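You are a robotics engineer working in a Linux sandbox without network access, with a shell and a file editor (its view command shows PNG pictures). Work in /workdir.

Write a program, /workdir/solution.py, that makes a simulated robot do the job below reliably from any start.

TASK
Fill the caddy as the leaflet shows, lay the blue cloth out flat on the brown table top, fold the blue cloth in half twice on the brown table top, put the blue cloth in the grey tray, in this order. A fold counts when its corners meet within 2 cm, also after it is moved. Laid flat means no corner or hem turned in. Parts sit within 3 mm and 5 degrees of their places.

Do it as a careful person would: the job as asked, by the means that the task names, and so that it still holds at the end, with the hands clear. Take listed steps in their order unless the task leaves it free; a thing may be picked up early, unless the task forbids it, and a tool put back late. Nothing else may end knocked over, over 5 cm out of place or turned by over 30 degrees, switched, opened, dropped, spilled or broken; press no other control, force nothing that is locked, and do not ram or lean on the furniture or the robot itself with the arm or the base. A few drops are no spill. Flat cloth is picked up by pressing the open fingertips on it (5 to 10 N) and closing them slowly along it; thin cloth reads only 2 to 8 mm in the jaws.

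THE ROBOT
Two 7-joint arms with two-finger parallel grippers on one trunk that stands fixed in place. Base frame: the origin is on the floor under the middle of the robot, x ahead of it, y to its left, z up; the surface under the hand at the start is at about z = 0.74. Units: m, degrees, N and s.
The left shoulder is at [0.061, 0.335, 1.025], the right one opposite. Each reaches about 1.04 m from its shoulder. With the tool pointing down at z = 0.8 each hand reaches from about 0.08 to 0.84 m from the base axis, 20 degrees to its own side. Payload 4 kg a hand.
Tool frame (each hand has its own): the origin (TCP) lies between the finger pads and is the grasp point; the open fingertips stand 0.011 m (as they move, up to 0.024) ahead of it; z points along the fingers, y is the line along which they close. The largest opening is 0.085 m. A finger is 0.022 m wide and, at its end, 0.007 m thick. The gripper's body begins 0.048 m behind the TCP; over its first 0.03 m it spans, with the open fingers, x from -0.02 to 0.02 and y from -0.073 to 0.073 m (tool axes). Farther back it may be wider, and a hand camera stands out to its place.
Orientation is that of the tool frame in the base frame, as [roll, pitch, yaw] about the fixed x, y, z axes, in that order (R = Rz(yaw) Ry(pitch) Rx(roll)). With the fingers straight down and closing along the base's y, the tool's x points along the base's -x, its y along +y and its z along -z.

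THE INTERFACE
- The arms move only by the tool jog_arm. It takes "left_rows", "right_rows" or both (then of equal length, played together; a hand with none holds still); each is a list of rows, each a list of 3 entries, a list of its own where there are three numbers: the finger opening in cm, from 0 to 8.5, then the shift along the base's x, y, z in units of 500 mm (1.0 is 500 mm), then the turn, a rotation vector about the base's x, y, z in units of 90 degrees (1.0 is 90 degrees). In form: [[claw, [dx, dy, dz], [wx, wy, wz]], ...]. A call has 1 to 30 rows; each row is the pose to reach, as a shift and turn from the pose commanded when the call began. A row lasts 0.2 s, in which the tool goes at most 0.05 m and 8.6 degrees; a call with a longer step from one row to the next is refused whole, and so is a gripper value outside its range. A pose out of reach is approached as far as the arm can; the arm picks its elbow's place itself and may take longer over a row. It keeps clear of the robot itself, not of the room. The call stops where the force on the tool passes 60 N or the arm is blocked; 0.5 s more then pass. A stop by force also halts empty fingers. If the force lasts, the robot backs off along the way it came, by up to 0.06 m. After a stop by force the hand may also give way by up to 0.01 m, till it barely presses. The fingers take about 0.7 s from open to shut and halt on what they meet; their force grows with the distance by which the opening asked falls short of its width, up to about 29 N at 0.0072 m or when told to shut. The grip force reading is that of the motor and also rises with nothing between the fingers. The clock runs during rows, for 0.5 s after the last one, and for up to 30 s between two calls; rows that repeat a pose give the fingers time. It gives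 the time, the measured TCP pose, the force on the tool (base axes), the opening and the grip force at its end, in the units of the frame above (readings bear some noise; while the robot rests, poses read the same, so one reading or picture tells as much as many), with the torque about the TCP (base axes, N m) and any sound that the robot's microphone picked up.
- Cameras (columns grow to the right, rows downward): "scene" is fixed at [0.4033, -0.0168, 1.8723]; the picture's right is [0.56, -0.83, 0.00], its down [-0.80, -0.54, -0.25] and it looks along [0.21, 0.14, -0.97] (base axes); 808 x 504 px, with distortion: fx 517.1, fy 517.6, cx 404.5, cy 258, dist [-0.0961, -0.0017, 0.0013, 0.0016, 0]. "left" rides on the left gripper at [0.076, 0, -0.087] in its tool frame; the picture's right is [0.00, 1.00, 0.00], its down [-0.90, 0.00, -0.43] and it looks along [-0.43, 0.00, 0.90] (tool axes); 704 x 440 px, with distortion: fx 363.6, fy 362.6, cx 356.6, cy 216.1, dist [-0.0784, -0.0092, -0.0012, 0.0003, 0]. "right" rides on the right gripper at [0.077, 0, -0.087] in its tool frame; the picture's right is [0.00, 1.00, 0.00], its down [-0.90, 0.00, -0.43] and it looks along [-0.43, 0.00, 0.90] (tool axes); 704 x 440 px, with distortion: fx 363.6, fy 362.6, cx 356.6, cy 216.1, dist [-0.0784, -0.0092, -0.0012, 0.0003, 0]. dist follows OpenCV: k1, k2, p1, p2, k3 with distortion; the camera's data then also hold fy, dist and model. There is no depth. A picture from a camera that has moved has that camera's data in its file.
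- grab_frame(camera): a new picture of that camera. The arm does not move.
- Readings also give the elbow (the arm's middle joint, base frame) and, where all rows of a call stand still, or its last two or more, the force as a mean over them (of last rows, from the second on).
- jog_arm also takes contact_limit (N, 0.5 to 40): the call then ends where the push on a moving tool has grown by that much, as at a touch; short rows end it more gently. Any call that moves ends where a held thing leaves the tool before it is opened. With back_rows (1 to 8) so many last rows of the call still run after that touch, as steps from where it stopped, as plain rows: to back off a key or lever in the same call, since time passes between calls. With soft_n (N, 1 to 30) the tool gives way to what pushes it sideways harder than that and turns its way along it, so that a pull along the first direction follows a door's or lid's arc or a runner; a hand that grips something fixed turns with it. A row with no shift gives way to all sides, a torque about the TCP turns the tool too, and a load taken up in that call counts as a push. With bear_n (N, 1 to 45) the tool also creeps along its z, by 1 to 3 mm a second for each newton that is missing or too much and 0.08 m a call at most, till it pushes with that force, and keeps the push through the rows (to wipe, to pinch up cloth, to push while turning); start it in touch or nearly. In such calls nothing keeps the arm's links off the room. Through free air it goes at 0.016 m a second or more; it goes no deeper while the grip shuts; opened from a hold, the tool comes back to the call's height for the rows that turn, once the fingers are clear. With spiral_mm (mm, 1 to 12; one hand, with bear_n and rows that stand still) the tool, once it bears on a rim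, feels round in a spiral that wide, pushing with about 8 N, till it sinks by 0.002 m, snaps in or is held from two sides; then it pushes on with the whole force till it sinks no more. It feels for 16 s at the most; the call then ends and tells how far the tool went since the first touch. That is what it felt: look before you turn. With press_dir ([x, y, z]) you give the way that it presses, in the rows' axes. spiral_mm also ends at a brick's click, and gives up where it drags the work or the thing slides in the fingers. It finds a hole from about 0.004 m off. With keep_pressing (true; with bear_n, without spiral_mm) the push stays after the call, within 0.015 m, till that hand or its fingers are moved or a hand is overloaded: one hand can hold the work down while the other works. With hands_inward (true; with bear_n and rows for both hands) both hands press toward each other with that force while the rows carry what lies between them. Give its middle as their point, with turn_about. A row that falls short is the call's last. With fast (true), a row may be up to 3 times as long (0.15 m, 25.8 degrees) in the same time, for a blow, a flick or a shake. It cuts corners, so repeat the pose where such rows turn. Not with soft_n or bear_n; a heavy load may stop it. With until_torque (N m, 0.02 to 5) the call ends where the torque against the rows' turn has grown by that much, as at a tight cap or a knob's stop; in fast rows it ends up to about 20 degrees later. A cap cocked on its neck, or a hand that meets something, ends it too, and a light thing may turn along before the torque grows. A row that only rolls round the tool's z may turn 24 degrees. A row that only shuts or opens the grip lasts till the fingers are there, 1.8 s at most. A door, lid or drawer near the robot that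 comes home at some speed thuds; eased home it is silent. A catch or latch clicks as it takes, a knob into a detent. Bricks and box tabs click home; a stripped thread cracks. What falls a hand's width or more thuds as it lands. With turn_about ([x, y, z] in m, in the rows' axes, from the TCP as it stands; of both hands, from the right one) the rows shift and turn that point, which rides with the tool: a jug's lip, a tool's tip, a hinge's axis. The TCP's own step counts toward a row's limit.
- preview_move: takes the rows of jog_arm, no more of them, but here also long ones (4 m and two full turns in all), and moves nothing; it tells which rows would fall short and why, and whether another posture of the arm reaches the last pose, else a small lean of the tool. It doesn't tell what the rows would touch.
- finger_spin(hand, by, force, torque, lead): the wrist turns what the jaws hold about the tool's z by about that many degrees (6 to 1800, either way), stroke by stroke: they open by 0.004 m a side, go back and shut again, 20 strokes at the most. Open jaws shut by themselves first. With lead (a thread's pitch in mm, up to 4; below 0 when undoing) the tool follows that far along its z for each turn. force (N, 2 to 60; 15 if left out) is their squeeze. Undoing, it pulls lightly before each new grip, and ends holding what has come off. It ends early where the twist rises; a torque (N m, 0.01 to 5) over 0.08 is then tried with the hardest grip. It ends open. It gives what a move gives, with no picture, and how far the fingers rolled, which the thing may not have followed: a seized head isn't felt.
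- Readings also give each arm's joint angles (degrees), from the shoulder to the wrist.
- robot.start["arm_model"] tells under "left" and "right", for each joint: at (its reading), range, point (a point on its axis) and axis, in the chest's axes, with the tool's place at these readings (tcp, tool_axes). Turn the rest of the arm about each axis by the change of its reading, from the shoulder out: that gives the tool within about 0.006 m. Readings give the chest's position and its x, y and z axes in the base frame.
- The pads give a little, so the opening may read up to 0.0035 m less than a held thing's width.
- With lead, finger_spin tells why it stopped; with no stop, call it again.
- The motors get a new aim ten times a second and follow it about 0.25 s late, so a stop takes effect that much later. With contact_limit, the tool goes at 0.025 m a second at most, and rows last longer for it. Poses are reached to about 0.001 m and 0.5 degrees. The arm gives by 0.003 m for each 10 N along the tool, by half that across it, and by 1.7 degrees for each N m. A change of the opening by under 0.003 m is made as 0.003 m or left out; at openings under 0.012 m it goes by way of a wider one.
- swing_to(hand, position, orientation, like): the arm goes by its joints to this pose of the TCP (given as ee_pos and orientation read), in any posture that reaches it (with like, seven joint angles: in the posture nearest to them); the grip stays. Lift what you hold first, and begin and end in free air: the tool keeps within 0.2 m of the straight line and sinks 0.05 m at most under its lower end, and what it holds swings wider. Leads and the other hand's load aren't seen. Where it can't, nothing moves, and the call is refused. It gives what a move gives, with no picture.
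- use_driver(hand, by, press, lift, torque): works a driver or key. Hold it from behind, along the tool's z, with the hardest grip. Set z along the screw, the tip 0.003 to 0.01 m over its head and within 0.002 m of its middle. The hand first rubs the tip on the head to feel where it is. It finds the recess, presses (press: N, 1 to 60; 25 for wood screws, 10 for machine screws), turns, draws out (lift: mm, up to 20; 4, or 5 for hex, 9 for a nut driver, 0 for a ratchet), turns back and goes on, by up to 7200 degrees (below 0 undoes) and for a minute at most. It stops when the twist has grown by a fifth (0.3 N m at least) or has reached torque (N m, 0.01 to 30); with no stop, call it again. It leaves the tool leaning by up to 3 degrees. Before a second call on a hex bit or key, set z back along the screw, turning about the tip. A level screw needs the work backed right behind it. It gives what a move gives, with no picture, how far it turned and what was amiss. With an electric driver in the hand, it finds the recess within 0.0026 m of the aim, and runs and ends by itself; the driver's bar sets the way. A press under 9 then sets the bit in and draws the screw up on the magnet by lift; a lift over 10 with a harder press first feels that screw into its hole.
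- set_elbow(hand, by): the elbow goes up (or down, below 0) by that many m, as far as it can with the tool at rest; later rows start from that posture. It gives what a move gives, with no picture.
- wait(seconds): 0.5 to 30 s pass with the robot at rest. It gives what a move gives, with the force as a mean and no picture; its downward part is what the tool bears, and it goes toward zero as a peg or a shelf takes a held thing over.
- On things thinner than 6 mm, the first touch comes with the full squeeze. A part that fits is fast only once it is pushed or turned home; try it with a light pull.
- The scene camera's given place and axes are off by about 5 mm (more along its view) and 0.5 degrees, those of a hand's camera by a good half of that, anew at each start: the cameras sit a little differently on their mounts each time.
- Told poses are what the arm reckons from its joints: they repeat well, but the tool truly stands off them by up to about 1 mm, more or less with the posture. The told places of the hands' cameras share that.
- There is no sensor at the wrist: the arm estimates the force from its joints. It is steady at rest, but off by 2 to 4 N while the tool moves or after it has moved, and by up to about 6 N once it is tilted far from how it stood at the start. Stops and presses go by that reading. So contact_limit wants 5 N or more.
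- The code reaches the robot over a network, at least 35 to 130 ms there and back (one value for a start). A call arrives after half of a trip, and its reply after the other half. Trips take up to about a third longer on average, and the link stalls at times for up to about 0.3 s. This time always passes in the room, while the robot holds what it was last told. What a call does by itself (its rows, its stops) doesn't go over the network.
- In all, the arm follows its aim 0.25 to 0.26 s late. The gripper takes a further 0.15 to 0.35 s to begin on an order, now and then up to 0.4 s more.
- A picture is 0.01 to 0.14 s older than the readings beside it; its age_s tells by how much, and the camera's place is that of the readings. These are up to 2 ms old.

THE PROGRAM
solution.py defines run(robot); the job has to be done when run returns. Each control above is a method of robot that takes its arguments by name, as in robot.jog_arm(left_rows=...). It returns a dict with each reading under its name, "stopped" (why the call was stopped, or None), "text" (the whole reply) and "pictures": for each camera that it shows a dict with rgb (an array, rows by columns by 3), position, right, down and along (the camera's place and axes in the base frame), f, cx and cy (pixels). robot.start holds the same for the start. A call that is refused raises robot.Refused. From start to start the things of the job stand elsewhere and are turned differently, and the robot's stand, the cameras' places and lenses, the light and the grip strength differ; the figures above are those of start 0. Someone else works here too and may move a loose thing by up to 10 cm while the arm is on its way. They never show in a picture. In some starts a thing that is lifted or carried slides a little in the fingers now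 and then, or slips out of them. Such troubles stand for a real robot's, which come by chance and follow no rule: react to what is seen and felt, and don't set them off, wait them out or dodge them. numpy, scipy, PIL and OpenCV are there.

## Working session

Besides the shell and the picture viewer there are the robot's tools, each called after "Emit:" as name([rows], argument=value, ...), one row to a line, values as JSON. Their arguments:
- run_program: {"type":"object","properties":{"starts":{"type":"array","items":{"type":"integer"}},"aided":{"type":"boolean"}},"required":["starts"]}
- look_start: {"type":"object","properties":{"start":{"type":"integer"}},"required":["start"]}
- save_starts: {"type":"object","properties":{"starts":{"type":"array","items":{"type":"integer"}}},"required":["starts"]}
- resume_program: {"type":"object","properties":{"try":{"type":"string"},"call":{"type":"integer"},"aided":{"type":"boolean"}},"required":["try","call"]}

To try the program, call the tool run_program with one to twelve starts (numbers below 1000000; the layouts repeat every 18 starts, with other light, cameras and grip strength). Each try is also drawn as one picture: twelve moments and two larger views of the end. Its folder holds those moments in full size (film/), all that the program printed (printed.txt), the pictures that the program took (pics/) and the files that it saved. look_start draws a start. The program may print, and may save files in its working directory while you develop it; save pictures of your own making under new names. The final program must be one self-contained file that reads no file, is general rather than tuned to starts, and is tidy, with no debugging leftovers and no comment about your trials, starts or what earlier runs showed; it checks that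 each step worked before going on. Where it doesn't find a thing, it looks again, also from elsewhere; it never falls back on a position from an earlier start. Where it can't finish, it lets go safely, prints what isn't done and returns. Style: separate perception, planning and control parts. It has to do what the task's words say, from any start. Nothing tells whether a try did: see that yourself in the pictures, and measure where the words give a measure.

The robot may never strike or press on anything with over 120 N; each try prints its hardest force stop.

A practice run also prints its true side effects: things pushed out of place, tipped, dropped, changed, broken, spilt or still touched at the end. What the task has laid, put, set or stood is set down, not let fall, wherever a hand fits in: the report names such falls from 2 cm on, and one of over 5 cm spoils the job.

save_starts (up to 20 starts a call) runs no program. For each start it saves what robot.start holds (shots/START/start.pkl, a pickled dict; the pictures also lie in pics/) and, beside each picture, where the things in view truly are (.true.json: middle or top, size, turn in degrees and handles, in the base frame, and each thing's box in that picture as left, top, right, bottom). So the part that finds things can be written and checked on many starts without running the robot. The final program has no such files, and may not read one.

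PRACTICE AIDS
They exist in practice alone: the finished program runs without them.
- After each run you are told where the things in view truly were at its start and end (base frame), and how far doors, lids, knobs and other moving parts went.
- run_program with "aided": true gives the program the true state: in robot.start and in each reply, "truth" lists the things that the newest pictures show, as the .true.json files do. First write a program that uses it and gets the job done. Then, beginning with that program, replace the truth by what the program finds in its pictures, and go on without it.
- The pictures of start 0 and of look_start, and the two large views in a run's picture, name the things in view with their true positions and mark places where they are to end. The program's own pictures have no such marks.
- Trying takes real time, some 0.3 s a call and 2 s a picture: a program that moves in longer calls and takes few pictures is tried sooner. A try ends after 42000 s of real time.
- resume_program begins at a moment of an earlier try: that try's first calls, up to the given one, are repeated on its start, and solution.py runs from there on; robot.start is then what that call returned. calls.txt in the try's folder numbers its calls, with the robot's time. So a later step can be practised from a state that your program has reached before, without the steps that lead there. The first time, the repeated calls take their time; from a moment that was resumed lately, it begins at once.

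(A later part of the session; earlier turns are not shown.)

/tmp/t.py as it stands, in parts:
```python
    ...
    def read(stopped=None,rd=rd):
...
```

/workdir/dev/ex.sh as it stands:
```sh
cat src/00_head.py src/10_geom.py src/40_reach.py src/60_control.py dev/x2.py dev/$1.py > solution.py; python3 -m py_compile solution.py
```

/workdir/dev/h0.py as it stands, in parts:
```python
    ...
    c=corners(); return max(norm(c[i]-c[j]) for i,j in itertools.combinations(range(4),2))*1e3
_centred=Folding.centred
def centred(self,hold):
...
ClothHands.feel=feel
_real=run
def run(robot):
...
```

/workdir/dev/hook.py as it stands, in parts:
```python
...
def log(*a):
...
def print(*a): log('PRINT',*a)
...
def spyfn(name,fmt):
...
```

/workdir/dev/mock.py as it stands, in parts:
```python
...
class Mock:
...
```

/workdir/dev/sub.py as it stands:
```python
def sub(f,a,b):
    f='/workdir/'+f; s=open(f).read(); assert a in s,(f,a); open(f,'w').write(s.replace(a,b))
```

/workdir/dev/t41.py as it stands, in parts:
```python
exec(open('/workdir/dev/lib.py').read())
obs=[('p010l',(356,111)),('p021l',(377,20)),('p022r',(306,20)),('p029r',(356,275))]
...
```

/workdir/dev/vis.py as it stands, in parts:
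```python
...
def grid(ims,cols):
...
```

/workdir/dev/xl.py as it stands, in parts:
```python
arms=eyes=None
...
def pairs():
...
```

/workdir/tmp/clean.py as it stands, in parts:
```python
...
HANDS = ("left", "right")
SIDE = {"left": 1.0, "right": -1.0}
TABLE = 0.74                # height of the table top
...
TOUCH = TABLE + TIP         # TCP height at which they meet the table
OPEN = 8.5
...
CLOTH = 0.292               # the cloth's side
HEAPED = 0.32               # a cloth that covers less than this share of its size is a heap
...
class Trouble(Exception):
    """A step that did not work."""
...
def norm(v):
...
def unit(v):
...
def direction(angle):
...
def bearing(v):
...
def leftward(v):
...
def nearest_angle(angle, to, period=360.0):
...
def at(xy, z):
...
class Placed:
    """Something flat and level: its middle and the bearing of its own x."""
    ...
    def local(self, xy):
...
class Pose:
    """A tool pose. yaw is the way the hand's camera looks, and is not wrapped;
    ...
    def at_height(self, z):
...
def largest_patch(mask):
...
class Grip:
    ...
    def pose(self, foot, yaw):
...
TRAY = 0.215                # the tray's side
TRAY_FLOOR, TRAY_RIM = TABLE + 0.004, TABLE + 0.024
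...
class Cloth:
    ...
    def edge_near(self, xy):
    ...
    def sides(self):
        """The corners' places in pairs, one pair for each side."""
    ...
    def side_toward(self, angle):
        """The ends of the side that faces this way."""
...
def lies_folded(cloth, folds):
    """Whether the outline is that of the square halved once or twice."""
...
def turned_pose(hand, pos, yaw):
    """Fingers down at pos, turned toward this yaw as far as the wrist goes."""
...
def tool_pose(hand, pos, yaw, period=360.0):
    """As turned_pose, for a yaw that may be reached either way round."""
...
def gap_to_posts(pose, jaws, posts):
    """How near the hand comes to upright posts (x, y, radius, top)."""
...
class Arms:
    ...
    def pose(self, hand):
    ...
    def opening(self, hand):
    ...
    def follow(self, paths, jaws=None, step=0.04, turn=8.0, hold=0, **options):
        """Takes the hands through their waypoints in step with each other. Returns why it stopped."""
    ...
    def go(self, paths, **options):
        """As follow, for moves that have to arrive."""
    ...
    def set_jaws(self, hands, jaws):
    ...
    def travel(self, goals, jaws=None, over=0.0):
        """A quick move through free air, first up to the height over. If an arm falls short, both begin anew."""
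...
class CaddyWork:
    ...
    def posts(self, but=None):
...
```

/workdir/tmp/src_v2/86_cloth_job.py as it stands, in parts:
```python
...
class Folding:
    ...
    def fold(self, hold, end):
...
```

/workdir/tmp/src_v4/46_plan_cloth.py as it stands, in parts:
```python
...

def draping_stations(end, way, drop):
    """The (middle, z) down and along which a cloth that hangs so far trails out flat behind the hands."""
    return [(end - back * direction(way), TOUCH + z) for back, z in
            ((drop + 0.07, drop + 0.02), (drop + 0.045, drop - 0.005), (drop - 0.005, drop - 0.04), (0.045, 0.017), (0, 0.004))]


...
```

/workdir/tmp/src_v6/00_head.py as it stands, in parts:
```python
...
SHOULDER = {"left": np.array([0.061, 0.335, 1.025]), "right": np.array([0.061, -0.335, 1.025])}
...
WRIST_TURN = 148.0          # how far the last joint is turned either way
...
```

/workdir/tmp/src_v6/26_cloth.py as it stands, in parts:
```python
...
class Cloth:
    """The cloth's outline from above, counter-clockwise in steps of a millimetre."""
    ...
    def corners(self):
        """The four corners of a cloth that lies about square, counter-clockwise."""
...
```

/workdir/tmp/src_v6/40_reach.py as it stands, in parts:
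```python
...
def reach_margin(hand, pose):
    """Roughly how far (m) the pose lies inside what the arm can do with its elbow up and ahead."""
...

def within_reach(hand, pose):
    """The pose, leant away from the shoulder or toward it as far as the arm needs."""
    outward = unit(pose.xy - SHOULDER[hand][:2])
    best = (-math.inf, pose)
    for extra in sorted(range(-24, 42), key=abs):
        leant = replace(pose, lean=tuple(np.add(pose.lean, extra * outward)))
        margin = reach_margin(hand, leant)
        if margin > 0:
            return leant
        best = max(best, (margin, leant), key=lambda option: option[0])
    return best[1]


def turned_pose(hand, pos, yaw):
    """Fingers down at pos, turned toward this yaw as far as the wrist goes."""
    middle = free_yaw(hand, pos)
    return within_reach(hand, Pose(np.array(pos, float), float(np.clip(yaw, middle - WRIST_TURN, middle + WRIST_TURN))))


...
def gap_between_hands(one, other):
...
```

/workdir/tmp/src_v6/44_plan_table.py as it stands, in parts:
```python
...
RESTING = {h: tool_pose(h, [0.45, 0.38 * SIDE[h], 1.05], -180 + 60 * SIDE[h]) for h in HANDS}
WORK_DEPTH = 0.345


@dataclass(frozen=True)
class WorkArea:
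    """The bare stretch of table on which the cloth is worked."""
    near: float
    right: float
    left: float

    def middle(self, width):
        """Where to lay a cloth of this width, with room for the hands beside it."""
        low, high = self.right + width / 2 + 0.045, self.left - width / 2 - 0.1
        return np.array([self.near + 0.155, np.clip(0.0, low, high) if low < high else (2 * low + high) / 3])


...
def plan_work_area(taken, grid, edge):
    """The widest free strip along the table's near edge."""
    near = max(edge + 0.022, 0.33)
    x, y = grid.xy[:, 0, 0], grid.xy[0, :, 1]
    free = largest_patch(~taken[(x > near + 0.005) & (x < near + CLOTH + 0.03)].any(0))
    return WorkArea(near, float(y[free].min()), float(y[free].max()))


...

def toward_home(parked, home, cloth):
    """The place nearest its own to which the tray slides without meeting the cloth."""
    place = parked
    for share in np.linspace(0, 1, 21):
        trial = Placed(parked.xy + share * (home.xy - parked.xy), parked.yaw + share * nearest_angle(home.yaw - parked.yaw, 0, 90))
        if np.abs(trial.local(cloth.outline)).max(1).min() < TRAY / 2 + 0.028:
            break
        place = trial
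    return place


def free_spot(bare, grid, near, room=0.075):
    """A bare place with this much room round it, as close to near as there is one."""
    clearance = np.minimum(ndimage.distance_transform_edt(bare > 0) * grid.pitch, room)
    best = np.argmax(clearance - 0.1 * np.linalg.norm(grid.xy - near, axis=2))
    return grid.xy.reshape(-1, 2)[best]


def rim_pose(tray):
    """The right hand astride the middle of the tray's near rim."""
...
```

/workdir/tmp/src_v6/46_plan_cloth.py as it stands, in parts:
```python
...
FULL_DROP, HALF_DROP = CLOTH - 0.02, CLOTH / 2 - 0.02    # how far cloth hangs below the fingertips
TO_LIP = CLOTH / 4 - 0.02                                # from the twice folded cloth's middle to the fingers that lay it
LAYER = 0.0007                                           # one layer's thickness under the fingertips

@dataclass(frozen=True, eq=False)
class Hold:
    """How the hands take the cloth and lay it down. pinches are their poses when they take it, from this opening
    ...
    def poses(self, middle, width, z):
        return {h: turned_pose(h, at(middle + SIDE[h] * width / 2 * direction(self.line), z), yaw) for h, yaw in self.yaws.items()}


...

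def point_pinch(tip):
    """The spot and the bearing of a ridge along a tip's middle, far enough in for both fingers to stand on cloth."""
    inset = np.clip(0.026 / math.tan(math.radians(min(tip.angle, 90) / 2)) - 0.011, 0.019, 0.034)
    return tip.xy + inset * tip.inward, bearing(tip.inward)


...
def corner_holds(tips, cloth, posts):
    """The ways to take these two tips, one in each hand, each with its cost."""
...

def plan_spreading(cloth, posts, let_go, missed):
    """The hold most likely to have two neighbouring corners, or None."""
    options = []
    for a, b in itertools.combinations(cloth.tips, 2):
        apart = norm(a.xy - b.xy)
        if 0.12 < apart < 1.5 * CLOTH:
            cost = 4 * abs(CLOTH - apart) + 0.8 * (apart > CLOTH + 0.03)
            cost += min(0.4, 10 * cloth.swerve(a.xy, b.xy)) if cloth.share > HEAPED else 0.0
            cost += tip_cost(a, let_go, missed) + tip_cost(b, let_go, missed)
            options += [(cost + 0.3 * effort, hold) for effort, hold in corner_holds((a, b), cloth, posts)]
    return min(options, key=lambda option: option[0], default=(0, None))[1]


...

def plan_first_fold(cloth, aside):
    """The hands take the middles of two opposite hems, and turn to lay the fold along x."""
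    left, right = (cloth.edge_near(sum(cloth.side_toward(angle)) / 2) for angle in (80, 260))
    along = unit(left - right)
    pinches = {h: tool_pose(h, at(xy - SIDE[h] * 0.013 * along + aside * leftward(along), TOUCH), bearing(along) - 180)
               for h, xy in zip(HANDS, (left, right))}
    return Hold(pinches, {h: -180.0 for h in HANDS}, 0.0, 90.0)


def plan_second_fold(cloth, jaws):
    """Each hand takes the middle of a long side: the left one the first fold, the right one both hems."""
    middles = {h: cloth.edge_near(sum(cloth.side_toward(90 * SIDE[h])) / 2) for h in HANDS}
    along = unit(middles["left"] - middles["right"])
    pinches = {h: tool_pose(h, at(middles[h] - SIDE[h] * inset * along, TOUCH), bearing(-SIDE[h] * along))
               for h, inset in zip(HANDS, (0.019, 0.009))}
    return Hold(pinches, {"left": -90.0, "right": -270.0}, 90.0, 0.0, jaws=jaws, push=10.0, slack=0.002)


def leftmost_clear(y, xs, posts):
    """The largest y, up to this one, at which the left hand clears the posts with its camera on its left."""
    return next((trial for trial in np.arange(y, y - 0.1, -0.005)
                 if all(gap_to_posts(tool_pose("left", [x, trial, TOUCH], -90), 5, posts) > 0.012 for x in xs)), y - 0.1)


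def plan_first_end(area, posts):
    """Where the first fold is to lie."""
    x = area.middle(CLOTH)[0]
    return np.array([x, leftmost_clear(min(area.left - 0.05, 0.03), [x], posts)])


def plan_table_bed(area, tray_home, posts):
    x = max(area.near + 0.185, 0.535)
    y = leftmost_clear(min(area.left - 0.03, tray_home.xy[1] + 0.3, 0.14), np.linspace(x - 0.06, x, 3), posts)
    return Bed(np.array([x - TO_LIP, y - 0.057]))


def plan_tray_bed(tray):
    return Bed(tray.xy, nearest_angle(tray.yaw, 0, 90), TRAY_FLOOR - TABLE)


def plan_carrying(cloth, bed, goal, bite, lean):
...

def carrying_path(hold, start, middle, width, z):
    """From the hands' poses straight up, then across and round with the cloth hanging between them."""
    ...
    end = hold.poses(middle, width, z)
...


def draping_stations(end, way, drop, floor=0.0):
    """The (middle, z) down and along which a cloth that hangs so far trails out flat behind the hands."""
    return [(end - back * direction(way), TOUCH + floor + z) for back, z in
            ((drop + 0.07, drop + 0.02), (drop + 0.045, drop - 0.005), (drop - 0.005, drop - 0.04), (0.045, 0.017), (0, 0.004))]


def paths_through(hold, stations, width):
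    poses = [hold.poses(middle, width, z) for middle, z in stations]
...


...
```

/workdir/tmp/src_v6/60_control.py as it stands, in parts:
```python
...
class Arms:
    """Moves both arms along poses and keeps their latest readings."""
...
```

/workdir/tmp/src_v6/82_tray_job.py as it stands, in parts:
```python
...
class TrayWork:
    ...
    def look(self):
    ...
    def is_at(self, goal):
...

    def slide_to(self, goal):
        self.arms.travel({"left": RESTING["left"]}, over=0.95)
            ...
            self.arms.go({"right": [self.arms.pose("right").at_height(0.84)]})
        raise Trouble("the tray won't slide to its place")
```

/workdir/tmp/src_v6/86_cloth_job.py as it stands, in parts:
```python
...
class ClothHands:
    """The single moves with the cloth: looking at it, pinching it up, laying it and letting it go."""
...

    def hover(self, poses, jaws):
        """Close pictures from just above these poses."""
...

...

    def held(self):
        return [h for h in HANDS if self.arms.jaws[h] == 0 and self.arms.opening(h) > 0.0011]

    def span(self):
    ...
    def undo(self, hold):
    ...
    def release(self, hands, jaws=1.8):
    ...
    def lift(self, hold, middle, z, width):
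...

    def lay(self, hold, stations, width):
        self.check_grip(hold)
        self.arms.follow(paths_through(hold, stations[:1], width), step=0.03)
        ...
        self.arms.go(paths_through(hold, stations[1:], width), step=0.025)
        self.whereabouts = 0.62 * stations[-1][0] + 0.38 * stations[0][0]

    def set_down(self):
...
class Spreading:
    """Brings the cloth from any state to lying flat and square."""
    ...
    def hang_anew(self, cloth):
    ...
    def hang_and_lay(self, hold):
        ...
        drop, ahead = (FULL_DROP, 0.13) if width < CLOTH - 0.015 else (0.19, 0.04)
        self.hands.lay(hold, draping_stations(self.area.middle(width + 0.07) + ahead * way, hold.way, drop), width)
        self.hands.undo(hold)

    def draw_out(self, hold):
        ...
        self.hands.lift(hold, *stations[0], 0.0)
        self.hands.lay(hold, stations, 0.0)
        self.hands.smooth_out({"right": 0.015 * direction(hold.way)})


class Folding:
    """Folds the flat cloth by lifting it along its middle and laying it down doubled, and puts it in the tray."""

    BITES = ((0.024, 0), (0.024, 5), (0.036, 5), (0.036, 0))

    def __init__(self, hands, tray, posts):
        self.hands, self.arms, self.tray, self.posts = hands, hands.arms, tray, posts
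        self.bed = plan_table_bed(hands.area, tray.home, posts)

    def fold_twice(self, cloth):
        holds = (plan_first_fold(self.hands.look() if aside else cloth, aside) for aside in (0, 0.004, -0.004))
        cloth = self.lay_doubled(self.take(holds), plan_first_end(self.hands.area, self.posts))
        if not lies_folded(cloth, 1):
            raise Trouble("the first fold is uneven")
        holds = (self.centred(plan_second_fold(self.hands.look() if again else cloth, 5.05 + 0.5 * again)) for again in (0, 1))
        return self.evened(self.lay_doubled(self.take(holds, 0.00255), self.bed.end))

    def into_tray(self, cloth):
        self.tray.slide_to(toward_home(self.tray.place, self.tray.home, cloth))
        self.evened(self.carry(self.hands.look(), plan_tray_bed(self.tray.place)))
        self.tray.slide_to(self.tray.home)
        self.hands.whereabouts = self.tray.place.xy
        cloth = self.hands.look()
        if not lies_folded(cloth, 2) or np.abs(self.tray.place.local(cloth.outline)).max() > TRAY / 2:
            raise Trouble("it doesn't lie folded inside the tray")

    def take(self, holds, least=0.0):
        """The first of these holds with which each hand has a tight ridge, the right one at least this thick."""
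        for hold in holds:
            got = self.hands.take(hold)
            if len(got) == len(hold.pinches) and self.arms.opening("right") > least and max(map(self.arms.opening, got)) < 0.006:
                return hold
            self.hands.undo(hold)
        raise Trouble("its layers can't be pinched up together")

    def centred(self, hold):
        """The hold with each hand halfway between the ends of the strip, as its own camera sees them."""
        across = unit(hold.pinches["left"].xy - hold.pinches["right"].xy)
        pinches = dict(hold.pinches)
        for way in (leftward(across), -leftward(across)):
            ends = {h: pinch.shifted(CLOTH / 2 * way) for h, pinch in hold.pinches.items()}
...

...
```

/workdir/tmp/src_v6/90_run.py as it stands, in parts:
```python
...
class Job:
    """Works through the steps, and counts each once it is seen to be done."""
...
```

```bash
cd /workdir && cat > tmp/edit7.py <<'E'
exec(open('/workdir/dev/sub.py').read())
import re
def cut(f,a,b,new=''):
    f='/workdir/'+f; s=open(f).read(); i=s.index(a); j=s.index(b,i) if b else len(s); open(f,'w').write(s[:i]+new+s[j:])
# ---- work area
sub('src/44_plan_table.py','''    """The bare stretch of table on which the cloth is worked."""
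    near: float
    right: float
    left: float
''','''    """The bare stretch of table on which the cloth is worked: the x of the table's edge, and the y of its sides."""
    edge: float
    right: float
    left: float

    @property
    def near(self):
        return max(self.edge + 0.022, 0.33)
''')
sub('src/44_plan_table.py','''    near = max(edge + 0.022, 0.33)
    x, y = grid.xy[:, 0, 0], grid.xy[0, :, 1]
    free = largest_patch(~taken[(x > near + 0.005) & (x < near + CLOTH + 0.03)].any(0))
    return WorkArea(near, float(y[free].min()), float(y[free].max()))
''','''    x, y = grid.xy[:, 0, 0] - WorkArea(edge, 0, 0).near, grid.xy[0, :, 1]
    free = largest_patch(~taken[(x > 0.005) & (x < CLOTH + 0.03)].any(0))
    return WorkArea(edge, float(y[free].min()), float(y[free].max()))
''')
cut('src/44_plan_table.py','def toward_home','def free_spot','''def plan_loading(cloth, parked):
    """The tray's way from its parking place round the folded cloth, to stand square beside its last fold."""
    a, b = cloth.side_toward(270)
    out = -leftward(unit(b - a))
    goal = Placed((a + b) / 2 + (TRAY / 2 + LOADING_GAP) * out, nearest_angle(bearing(out), 0, 90))
    return [Placed(np.array([min(parked.xy[0], b[0] + TRAY / 2 + 0.04), goal.xy[1]]), goal.yaw), goal]


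''')
sub('src/44_plan_table.py','WORK_DEPTH = 0.345\n','WORK_DEPTH = 0.345\nLOADING_GAP = 0.045         # room for a finger between the folded cloth and the tray\n')
# ---- cloth planning
P='src/46_plan_cloth.py'
cut(P,'TO_LIP =','\n\n@dataclass','''TO_LIP = CLOTH / 4 - 0.02                                # from the twice folded cloth's middle to the fingers that draw it
HEM_INSET = 0.013                                        # how far inside the hems the first fold is pinched
''')
cut(P,'@dataclass(frozen=True, eq=False)\nclass Bed','def point_pinch')
sub(P,'''            options += [(cost + 0.3 * effort, hold) for effort, hold in corner_holds((a, b), cloth, posts)]
''','''            options += [(cost + 0.3 * effort + way_cost(cloth, hold), hold) for effort, hold in corner_holds((a, b), cloth, posts)]
''')
sub(P,'def plan_spreading(','''def way_cost(cloth, hold):
    """Drawn away from the robot, the cloth comes up over the table's edge, which turns its hem out.
    A heap is better drawn the other way, so that its true corners lie ready for that."""
    return 0.25 * (hold.way != 0) if cloth.share > HEAPED else 0.1 * (hold.way == 0)


def plan_spreading(''')
cut(P,'def plan_first_fold','def carrying_path','''def plan_first_fold(cloth, aside):
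    """The hands take the middles of the left and the right hem, with their cameras between them."""
    left, right = (cloth.edge_near(sum(cloth.side_toward(angle)) / 2) for angle in (90, 270))
    along = unit(left - right)
    pinches = {h: tool_pose(h, at(xy - SIDE[h] * HEM_INSET * along + aside * leftward(along), TOUCH), bearing(SIDE[h] * along))
               for h, xy in zip(HANDS, (left, right))}
    return Hold(pinches, {"left": -270.0, "right": -90.0}, 90.0, 0.0)


def plan_fold_place(area, posts):
    """Where the middle of the first fold is to lie: with room for the tray on its right, and the left hand clear of the posts."""
    x, half = area.near + 0.23, CLOTH / 2 - HEM_INSET
    best = min(max(0.0, area.right + TRAY + LOADING_GAP + 0.04), area.left - 0.04 - half)
    passes = np.linspace(area.edge, x, 12)
    return np.array([x, next((y for y in np.arange(best, best - 0.04, -0.004) if all(
        gap_to_posts(Pose(at([k, y + half], TOUCH), -270.0), 2, posts) > 0.012 for k in passes)), best - 0.04)])


def swinging_path(start, other_end, sweep):
    """One end of the first fold goes round its middle, low and over the hems, so that its half rolls over onto the other."""
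    middle, arm = (start.xy + other_end) / 2, (start.xy - other_end) / 2
    path = []
    for share in np.linspace(0, 1, 15)[1:]:
        z = 0.006 + 0.034 * min(1, 10 * share, 10 * (1 - share))
        xy = middle + math.sqrt(arm @ arm - z * z) * direction(bearing(arm) - share * sweep)
        path.append(turned_pose("right", at(xy, TOUCH + z), start.yaw - share * sweep))
    return path


def plan_carrying(cloth, bite):
    """The right hand's pinch round the middle of the last fold. The inner finger stays, bite inside the fold;
    the outer one turns the fold up against it."""
    a, b = cloth.side_toward(270)
    out, jaws = -leftward(unit(b - a)), bite + 0.014
    pinch = tool_pose("right", at(cloth.edge_near((a + b) / 2) + (jaws / 2 - bite) * out, TOUCH), bearing(out) - 90)
    return Hold({"right": pinch}, {"right": pinch.yaw}, 0.0, bearing(out), jaws=100 * jaws, push=6.0, drift=at(-jaws / 2 * out, 0))


def loading_stations(start, tray, way):
    """The (middle, z) along which the folded cloth is drawn over the rim and onto the tray's floor."""
    out = direction(nearest_angle(tray.yaw, way, 90))
    rim, end, floor = tray.xy - TRAY / 2 * out, tray.xy + TO_LIP * out, TOUCH + TRAY_FLOOR - TABLE
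    return [(0.7 * start + 0.3 * rim, TOUCH + 0.035), (rim, TOUCH + 0.045), (rim + 0.06 * out, TOUCH + 0.036),
            (end - 0.03 * out, floor + 0.012), (end, floor + 0.004)]


''')
sub(P,'''def draping_stations(end, way, drop, floor=0.0):''','''def draping_stations(end, way, drop):''')
sub(P,'TOUCH + floor + z) for back','TOUCH + z) for back')
sub(P,'def paths_through(','''def edge_stations(end, edge, drop):
    """As draping_stations, but the hem goes down before the table's edge and is drawn up over it, so that it can't tuck under."""
    low = max(0.04, drop - 0.13)
    return [(np.array([x, end[1]]), TOUCH + z) for x, z in
            ((edge - 0.045, drop + 0.02), (edge - 0.045, low), (edge + 0.02, 0.02 + low / 2), (edge + 0.1, 0.03),
             (end[0] - 0.045, 0.017), (end[0], 0.004))]


def paths_through(''')
# ---- tray
T='src/82_tray_job.py'
cut(T,'    def slide_to','        raise Trouble("the tray','''    def slide_to(self, *places):
        """Slides it through these places to the last one."""
        self.arms.travel({"left": RESTING["left"]}, over=0.95)
        for _ in range(4):
            self.look()
            if self.is_at(places[-1]):
                return
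            start = rim_pose(self.place)
            path = [rim_pose(Placed(place.xy, nearest_angle(place.yaw, self.place.yaw, 90))) for place in places]
            self.arms.travel({"right": start.at_height(0.82)}, 3.2, over=0.9)
            if not self.arms.follow({"right": [start]}, step=0.015, contact_limit=8):
                self.arms.set_jaws(["right"], 0.0)
                if self.arms.opening("right") > 0.0012:
                    self.arms.follow({"right": path}, step=0.025, turn=4)
                    self.place, places = places[-1], places[-1:]
                self.arms.set_jaws(["right"], 2.0)
            self.arms.go({"right": [self.arms.pose("right").at_height(0.84)]})
''')
# ---- cloth job
J='src/86_cloth_job.py'
cut(J,'    def hover(','    def held(')
sub(J,'''        self.whereabouts = 0.62 * stations[-1][0] + 0.38 * stations[0][0]
''','''        self.whereabouts = stations[-1][0] - behind * direction(hold.way)
''')
sub(J,'''    def lay(self, hold, stations, width):
''','''    def lay(self, hold, stations, width, behind):
        """Draws the cloth through the stations, till its middle lies so far behind the hands."""
''')
sub(J,'''        self.hands.lay(hold, draping_stations(self.area.middle(width + 0.07) + ahead * way, hold.way, drop), width)
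''','''        end = self.area.middle(width + 0.07) + ahead * way
        stations = draping_stations(end, hold.way, drop) if hold.way else edge_stations(end, self.area.edge, drop)
        self.hands.lay(hold, stations, width, ahead)
''')
sub(J,'self.hands.lay(hold, stations, 0.0)','self.hands.lay(hold, stations, 0.0, 0.16)')
cut(J,'class Folding:',None,'''class Folding:
    """Folds the flat cloth twice and puts it in the tray."""

    BITES = (0.024, 0.03, 0.036)
    SWEEP = 185.0

    def __init__(self, hands, tray, posts):
        self.hands, self.arms, self.tray, self.posts = hands, hands.arms, tray, posts

    def fold_twice(self, cloth):
        self.fold_once(cloth)
        other_end = self.arms.pose("left").xy
        self.hands.release(["left"])
        self.arms.travel({"left": RESTING["left"]}, OPEN, over=0.95)
        self.swing_over(other_end)
        self.hands.release(["right"])
        self.hands.whereabouts = other_end - [0.05, 0.06]
        cloth = self.hands.look()
        if not lies_folded(cloth, 2):
            raise Trouble("its corners don't meet")
        return cloth

    def fold_once(self, cloth):
        """Lifts the cloth along its middle and lays it down doubled. The hands keep the fold's ends."""
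        hold = self.take(plan_first_fold(self.hands.look() if aside else cloth, aside) for aside in (0, 0.004, -0.004))
        width = norm(self.hands.span())
        stations = edge_stations(plan_fold_place(self.hands.area, self.posts), self.hands.area.edge, HALF_DROP)
        self.hands.lift(hold, np.array([cloth.middle[0], stations[0][0][1]]), stations[0][1], width)
        self.hands.lay(hold, stations, width, 0.05)

    def swing_over(self, other_end):
        self.arms.go({"right": swinging_path(self.arms.pose("right"), other_end, self.SWEEP)}, step=0.025)

    def into_tray(self, cloth):
        self.tray.slide_to(*plan_loading(cloth, self.tray.place))
        hold = self.take(plan_carrying(self.hands.look(), bite) for bite in self.BITES)
        self.hands.lay(hold, loading_stations(self.arms.pose("right").xy, self.tray.place, hold.way), 0.0, TO_LIP)
        self.hands.release(["right"])
        self.check_in_tray()
        self.tray.slide_to(self.tray.home)
        self.check_in_tray()

    def check_in_tray(self):
        self.hands.whereabouts = self.tray.place.xy
        cloth = self.hands.look()
        if not lies_folded(cloth, 2) or np.abs(self.tray.place.local(cloth.outline)).max() > TRAY / 2:
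            raise Trouble("it doesn't lie folded inside the tray")

    def take(self, holds):
        """The first of these holds with which each hand has a tight ridge."""
        for hold in holds:
            got = self.hands.take(hold)
            if len(got) == len(hold.pinches) and max(map(self.arms.opening, got)) < 0.012:
                return hold
            self.hands.undo(hold)
        raise Trouble("it can't be pinched up")
''')
E
python3 tmp/edit7.py && cat src/*.py > tmp/clean.py && python3 dev/names.py tmp/clean.py; grep -n "sharpened\|edge_beyond\|LAYER" src/*.py
```

```text
src/26_cloth.py:120:def edge_beyond(view, spot, way, z):
src/26_cloth.py:127:def sharpened(view, corner, z):
src/26_cloth.py:130:    return corner.xy + sum(way * edge_beyond(view, corner.xy - 0.017 * other, way, z) for way, other in (ways, ways[::-1]))
```

```bash
cd /workdir && cp dev/h0.py dev/h0_v6.py && python3 - <<'E'
s=open('dev/h0.py').read(); i=s.index('_centred=Folding.centred'); j=s.index('_real=run')
s=s[:i]+'''def uv(o): return str(((corners()-at(o,.74))*1e3).round().astype(int).tolist()).replace(' ','')
_once=Folding.fold_once
def fold_once(self,cloth):
    log('FOLD1'); _once(self,cloth); log('  F1',pairs(),uv((arms.pose('left').xy+arms.pose('right').xy)/2))
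Folding.fold_once=fold_once
spyfn('plan_fold_place',lambda r,*a:r.round(3))
_lay=ClothHands.lay
def lay(self,hold,st,width,behind):
    log('  LAY way',round(hold.way),'n',len(st)); return _lay(self,hold,st,width,behind)
ClothHands.lay=lay
'''+s[j:]
open('dev/h0.py','w').write(s)
E
cat > dev/k5.py <<'E'
def swing_over(self,other_end):
    o=other_end; arms.travel({'left':tool_pose('left',[o[0]-.19,o[1]+.03,.93],-90)},OPEN,over=.95); eyes.look('left'); log('  SW0',uv(o))
    path=swinging_path(arms.pose('right'),o,self.SWEEP)
    for tag,p in (('SW12',path[:12]),('SW13',path[12:13]),('SW14',path[13:])):
        arms.go({'right':p},step=.025); eyes.look('left'); log(' ',tag,uv(o),pairs(),f"o{arms.opening('right')*1e3:.1f}")
Folding.swing_over=swing_over
Job.ATTEMPTS=2
E
cat > dev/t42.py <<'E'
exec(open('/workdir/dev/mock.py').read())
for edge,right,left in ((.245,-.402,.057),(.345,-.492,.06),(.245,-.348,.336),(.345,-.3,.255),(.295,-.4,.14)):
    area=WorkArea(edge,right,left); R=Mock(); arms=Arms(R); H=ClothHands(arms,None,area,[.5,0]); mid=area.middle(.36)
    def sq(c,a,b): 
        P=np.array([[-a,-b],[a,-b],[a,b],[-a,b],[-a,-b]])/2+c; return Cloth(np.vstack([np.linspace(p,q,int(norm(p-q)*1000),endpoint=False) for p,q in zip(P,P[1:])]),True)
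    flat=sq(mid,.292,.292); S=Spreading(H,[]); S.hang_anew(flat); print('spread',R.lean,R.t,H.whereabouts)
    class Tr:
        place=Placed(np.array([area.near+.4525,-.3]),0.); home=Placed(np.array([.45,-.25]),20.)
        def slide_to(s,*p): s.place=p[-1]; print('  tray',[(q.xy,q.yaw) for q in p])
    F=Folding(H,Tr(),[]); p=plan_fold_place(area,[]); H.look=lambda: sq(p+[-.053,.073],.146,.146); R.lean=0
    c=F.fold_twice(flat); print('fold',p,R.lean,R.t,R.P['right']); F.check_in_tray=lambda:print('  ',R.P['right']); F.into_tray(c)
    w=tool_pose('left',[p[0]-.19,p[1]+.163,.93],-90); print('  gap',min(gap_between_hands(w,q) for q in swinging_path(Pose(at(p-[0,.133],TOUCH),-90.),p+[0,.133],185)))
E
python3 dev/t42.py
```

```text
spread 23.999999999999975 25.299999999999955 [ 0.48 -0.2 ]
fold [ 0.56 -0.12] 23.99999999999999 54.30000000000018 Pose(pos=array([0.57, 0.02, 0.82]), yaw=np.float64(-275.00000000000006), lean=(np.float64(-0.0), np.float64(0.0)))
  tray [(array([ 0.73, -0.27]), 0.0), (array([ 0.51, -0.27]), 0.0)]
   Pose(pos=array([ 0.51, -0.32,  0.82]), yaw=np.float64(-180.0), lean=(np.float64(0.0), np.float64(-0.0)))
  tray [(array([ 0.45, -0.25]), 20.0)]
   Pose(pos=array([ 0.51, -0.32,  0.82]), yaw=np.float64(-180.0), lean=(np.float64(0.0), np.float64(-0.0)))
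  gap 0.02629074399618809
spread 23.999999999999975 24.299999999999958 [ 0.52 -0.21]
fold [ 0.6  -0.11] 10.99999999999996 52.500000000000156 Pose(pos=array([0.61, 0.02, 0.82]), yaw=np.float64(-275.0), lean=(np.float64(-0.0), np.float64(0.0)))
  tray [(array([ 0.76, -0.27]), 0.0), (array([ 0.54, -0.27]), 0.0)]
   Pose(pos=array([ 0.54, -0.32,  0.82]), yaw=np.float64(-180.0), lean=(np.float64(0.0), np.float64(-0.0)))
  tray [(array([ 0.45, -0.25]), 20.0)]
   Pose(pos=array([ 0.54, -0.32,  0.82]), yaw=np.float64(-180.0), lean=(np.float64(0.0), np.float64(-0.0)))
  gap 0.02629074399618806
   hands near {'left': Pose(pos=array([0.23, 0.13, 1.06]), yaw=np.float64(-180.0), lean=(np.float64(-12.313354664618213), np.float64(17.746585499845427))), 'right': Pose(pos=array([ 0.23, -0.13,  1.06]), yaw=np.float64(-180.0), lean=(np.float64(-12.313354664618215), np.float64(-17.74658549984544)))}
   hands near {'left': Pose(pos=array([0.2 , 0.13, 1.06]), yaw=np.float64(-180.0), lean=(np.float64(-13.681505182909126), np.float64(19.718428333161587))), 'right': Pose(pos=array([ 0.2 , -0.13,  1.06]), yaw=np.float64(-180.0), lean=(np.float64(-13.68150518290912), np.float64(-19.718428333161587)))}
   hands near {'left': Pose(pos=array([0.2 , 0.13, 1.03]), yaw=np.float64(-180.0), lean=(np.float64(-12.704254812701317), np.float64(18.309969166507166))), 'right': Pose(pos=array([ 0.2 , -0.13,  1.03]), yaw=np.float64(-180.0), lean=(np.float64(-12.70425481270131), np.float64(-18.30996916650717)))}
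   hands near {'left': Pose(pos=array([0.2 , 0.13, 1.01]), yaw=np.float64(-180.0), lean=(np.float64(-11.727004442493548), np.float64(16.901509999852806))), 'right': Pose(pos=array([ 0.2 , -0.13,  1.01]), yaw=np.float64(-180.0), lean=(np.float64(-11.72700444249354), np.float64(-16.90150999985281)))}
spread 23.999999999999975 24.899999999999956 [0.48 0.  ]
fold [0.56 0.  ] 12.999999999999996 53.30000000000017 Pose(pos=array([0.57, 0.13, 0.82]), yaw=np.float64(-275.0), lean=(np.float64(-0.0), np.float64(0.0)))
  tray [(array([ 0.73, -0.15]), 0.0), (array([ 0.51, -0.15]), 0.0)]
   Pose(pos=array([ 0.51, -0.21,  0.82]), yaw=np.float64(-180.0), lean=(np.float64(0.0), np.float64(-0.0)))
  tray [(array([ 0.45, -0.25]), 20.0)]
   Pose(pos=array([ 0.51, -0.21,  0.82]), yaw=np.float64(-180.0), lean=(np.float64(0.0), np.float64(-0.0)))
  gap 0.02629074399618806
spread 17.000000000000007 23.89999999999996 [ 0.52 -0.01]
fold [0.6 0. ] 2.999999999999558 52.10000000000015 Pose(pos=array([0.61, 0.13, 0.82]), yaw=np.float64(-275.0), lean=(np.float64(2.2818730670139793), np.float64(1.9475767779554614)))
  tray [(array([ 0.76, -0.15]), 0.0), (array([ 0.54, -0.15]), 0.0)]
   Pose(pos=array([ 0.54, -0.21,  0.82]), yaw=np.float64(-180.0), lean=(np.float64(0.0), np.float64(-0.0)))
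  tray [(array([ 0.45, -0.25]), 20.0)]
   Pose(pos=array([ 0.54, -0.21,  0.82]), yaw=np.float64(-180.0), lean=(np.float64(0.0), np.float64(-0.0)))
  gap 0.02629074399618806
spread 23.99999999999999 24.09999999999996 [ 0.48 -0.13]
fold [ 0.56 -0.03] 10.99999999999996 52.30000000000015 Pose(pos=array([0.57, 0.1 , 0.82]), yaw=np.float64(-275.0), lean=(np.float64(-0.0), np.float64(0.0)))
  tray [(array([ 0.73, -0.19]), 0.0), (array([ 0.51, -0.19]), 0.0)]
   Pose(pos=array([ 0.51, -0.24,  0.82]), yaw=np.float64(-180.0), lean=(np.float64(0.0), np.float64(-0.0)))
  tray [(array([ 0.45, -0.25]), 20.0)]
   Pose(pos=array([ 0.51, -0.24,  0.82]), yaw=np.float64(-180.0), lean=(np.float64(0.0), np.float64(-0.0)))
  gap 0.02629074399618806
```

```bash
cd /workdir && python3 - <<'E'
exec(open('/workdir/dev/sub.py').read())
sub('src/40_reach.py','''def within_reach(hand, pose):
    """The pose, leant away from the shoulder or toward it as far as the arm needs."""
    outward = unit(pose.xy - SHOULDER[hand][:2])
''','''def within_reach(hand, pose, line=None):
    """The pose, leant as far as the arm needs: along this line, or else along that from the shoulder."""
    outward = unit(pose.xy - SHOULDER[hand][:2] if line is None else line)
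''')
sub('src/40_reach.py','range(-24, 42)','range(-32, 42)')
sub('src/40_reach.py','def turned_pose(hand, pos, yaw):','def turned_pose(hand, pos, yaw, line=None):')
sub('src/40_reach.py','middle + WRIST_TURN))))','middle + WRIST_TURN))), line)')
sub('src/46_plan_cloth.py','''        return {h: turned_pose(h, at(middle + SIDE[h] * width / 2 * direction(self.line), z), yaw) for h, yaw in self.yaws.items()}
''','''        """Two hands lean only about the line between them, so that their wrists stay apart."""
        lean = direction(self.line - 90) if len(self.yaws) == 2 else None
        return {h: turned_pose(h, at(middle + SIDE[h] * width / 2 * direction(self.line), z), yaw, lean) for h, yaw in self.yaws.items()}
''')
exec(open('/workdir/dev/lib.py').read())
for z in (1.056,.98,.91,.80):
    print(z,[(y,round(p.lean[0]),round(reach_margin('right',p)*1e3)) for y in (-.35,-.3,-.2,-.13,-.05,.05) for p in [turned_pose('right',[.2,y,z],-180,[1,0])]])
E
python3 dev/t42.py | grep -v "tray\|Pose(pos=array(\[ 0.5"
```

```text
1.056 [(-0.35, -32, -74), (-0.3, -32, -72), (-0.2, -32, -46), (-0.13, -32, -14), (-0.05, -24, 1), (0.05, 0, 13)]
0.98 [(-0.35, 16, -1), (-0.3, 17, -2), (-0.2, 31, 0), (-0.13, -28, 4), (-0.05, -16, 1), (0.05, 0, 37)]
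0.91 [(-0.35, -27, 0), (-0.3, -27, 2), (-0.2, -23, 1), (-0.13, -17, 3), (-0.05, -1, 2), (0.05, 0, 72)]
0.8 [(-0.35, -22, 3), (-0.3, -21, 1), (-0.2, -13, 0), (-0.13, 0, 2), (-0.05, 0, 68), (0.05, 0, 147)]
spread 31.99999999999999 25.299999999999955 [ 0.48 -0.2 ]
fold [ 0.56 -0.12] 26.000000000000025 54.30000000000018 Pose(pos=array([0.57, 0.02, 0.82]), yaw=np.float64(-275.0), lean=(np.float64(-0.0), np.float64(0.0)))
  gap 0.02629074399618809
spread 29.00000000000001 24.299999999999958 [ 0.52 -0.21]
fold [ 0.6  -0.11] 11.999999999999988 52.500000000000156 Pose(pos=array([0.61, 0.02, 0.82]), yaw=np.float64(-275.00000000000006), lean=(np.float64(-0.0), np.float64(0.0)))
  gap 0.02629074399618806
spread 31.99999999999999 24.899999999999956 [0.48 0.  ]
fold [0.56 0.  ] 16.99999999999999 53.30000000000017 Pose(pos=array([0.57, 0.13, 0.82]), yaw=np.float64(-275.00000000000006), lean=(np.float64(-0.0), np.float64(0.0)))
  gap 0.02629074399618806
spread 19.999999999999975 23.89999999999996 [ 0.52 -0.01]
fold [0.6 0. ] 2.999999999999558 52.10000000000015 Pose(pos=array([0.61, 0.13, 0.82]), yaw=np.float64(-275.0), lean=(np.float64(2.2818730670139793), np.float64(1.9475767779554614)))
  gap 0.02629074399618806
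spread 31.99999999999999 24.09999999999996 [ 0.48 -0.13]
fold [ 0.56 -0.03] 13.999999999999973 52.30000000000015 Pose(pos=array([0.57, 0.1 , 0.82]), yaw=np.float64(-275.0), lean=(np.float64(-0.0), np.float64(0.0)))
  gap 0.02629074399618806
```

```bash
cd /workdir && python3 - <<'E'
exec(open('/workdir/dev/sub.py').read())
sub('src/40_reach.py','''    for extra in sorted(range(-32, 42), key=abs):
''','''    for extra in range(42) if norm(pose.xy - SHOULDER[hand][:2]) > 0.48 else range(0, -25, -1):
''')
sub('src/46_plan_cloth.py','((edge - 0.045, drop + 0.02), (edge - 0.045, low), (edge + 0.02,','((edge - 0.022, drop + 0.02), (edge - 0.022, low), (edge + 0.03,')
exec(open('/workdir/dev/lib.py').read())
for z in (1.056,.98,.91,.80):
    print(z,[(y,round(p.lean[0]),round(reach_margin('right',p)*1e3)) for y in (-.35,-.3,-.2,-.13,-.05,.05) for p in [turned_pose('right',[.223,y,z],-180,[1,0])]])
for z in (1.07,.9,.764):
    print(z,[(x,round(p.lean[0]),round(reach_margin('right',p)*1e3)) for x in (.3,.4,.5,.53,.55,.6,.7,.8,.9) for p in [turned_pose('right',[x,-.335,z],-180)]])
E
python3 dev/t42.py | grep -v "tray\|Pose(pos=array(\[ 0.5"; sh dev/mk.sh h0 k5
```

```text
1.056 [(-0.35, -24, -97), (-0.3, -24, -95), (-0.2, -24, -67), (-0.13, -24, -33), (-0.05, -20, 0), (0.05, 0, 21)]
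0.98 [(-0.35, -24, -58), (-0.3, -24, -56), (-0.2, -24, -30), (-0.13, -24, 1), (-0.05, -13, 3), (0.05, 0, 44)]
0.91 [(-0.35, -24, 0), (-0.3, -24, 1), (-0.2, -20, 1), (-0.13, -14, 4), (-0.05, 0, 8), (0.05, 0, 78)]
0.8 [(-0.35, -17, 3), (-0.3, -16, 0), (-0.2, -9, 3), (-0.13, 0, 15), (-0.05, 0, 79), (0.05, 0, 151)]
1.07 [(0.3, -24, -26), (0.4, -11, 0), (0.5, 0, 38), (0.53, 0, 67), (0.55, 0, 81), (0.6, 0, 65), (0.7, 5, 3), (0.8, 22, 4), (0.9, 38, 0)]
0.9 [(0.3, -12, 2), (0.4, 0, 25), (0.5, 0, 100), (0.53, 0, 121), (0.55, 0, 135), (0.6, 0, 140), (0.7, 0, 45), (0.8, 10, 2), (0.9, 28, 1)]
0.764 [(0.3, -4, 5), (0.4, 0, 83), (0.5, 0, 182), (0.53, 0, 199), (0.55, 0, 208), (0.6, 0, 169), (0.7, 0, 69), (0.8, 6, 2), (0.9, 25, 2)]
spread 24.00000000000002 24.699999999999957 [ 0.48 -0.2 ]
fold [ 0.56 -0.12] 22.99999999999998 53.30000000000017 Pose(pos=array([0.57, 0.02, 0.82]), yaw=np.float64(-275.0), lean=(np.float64(-0.0), np.float64(0.0)))
  gap 0.02629074399618809
spread 24.00000000000002 23.69999999999996 [ 0.52 -0.21]
fold [ 0.6  -0.11] 8.000000000000071 51.50000000000014 Pose(pos=array([0.61, 0.02, 0.82]), yaw=np.float64(-275.0), lean=(np.float64(-0.0), np.float64(0.0)))
  gap 0.02629074399618806
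spread 24.00000000000002 24.299999999999958 [0.48 0.  ]
fold [0.56 0.  ] 13.999999999999973 52.30000000000015 Pose(pos=array([0.57, 0.13, 0.82]), yaw=np.float64(-275.0), lean=(np.float64(-0.0), np.float64(0.0)))
  gap 0.02629074399618806
spread 15.999999999999972 23.29999999999996 [ 0.52 -0.01]
fold [0.6 0. ] 2.999999999999558 51.10000000000014 Pose(pos=array([0.61, 0.13, 0.82]), yaw=np.float64(-275.0), lean=(np.float64(2.2818730670139793), np.float64(1.9475767779554614)))
  gap 0.02629074399618806
spread 24.00000000000002 23.69999999999996 [ 0.48 -0.13]
fold [ 0.56 -0.03] 9.999999999999902 51.700000000000145 Pose(pos=array([0.57, 0.1 , 0.82]), yaw=np.float64(-275.0), lean=(np.float64(-0.0), np.float64(0.0)))
  gap 0.02629074399618806
```

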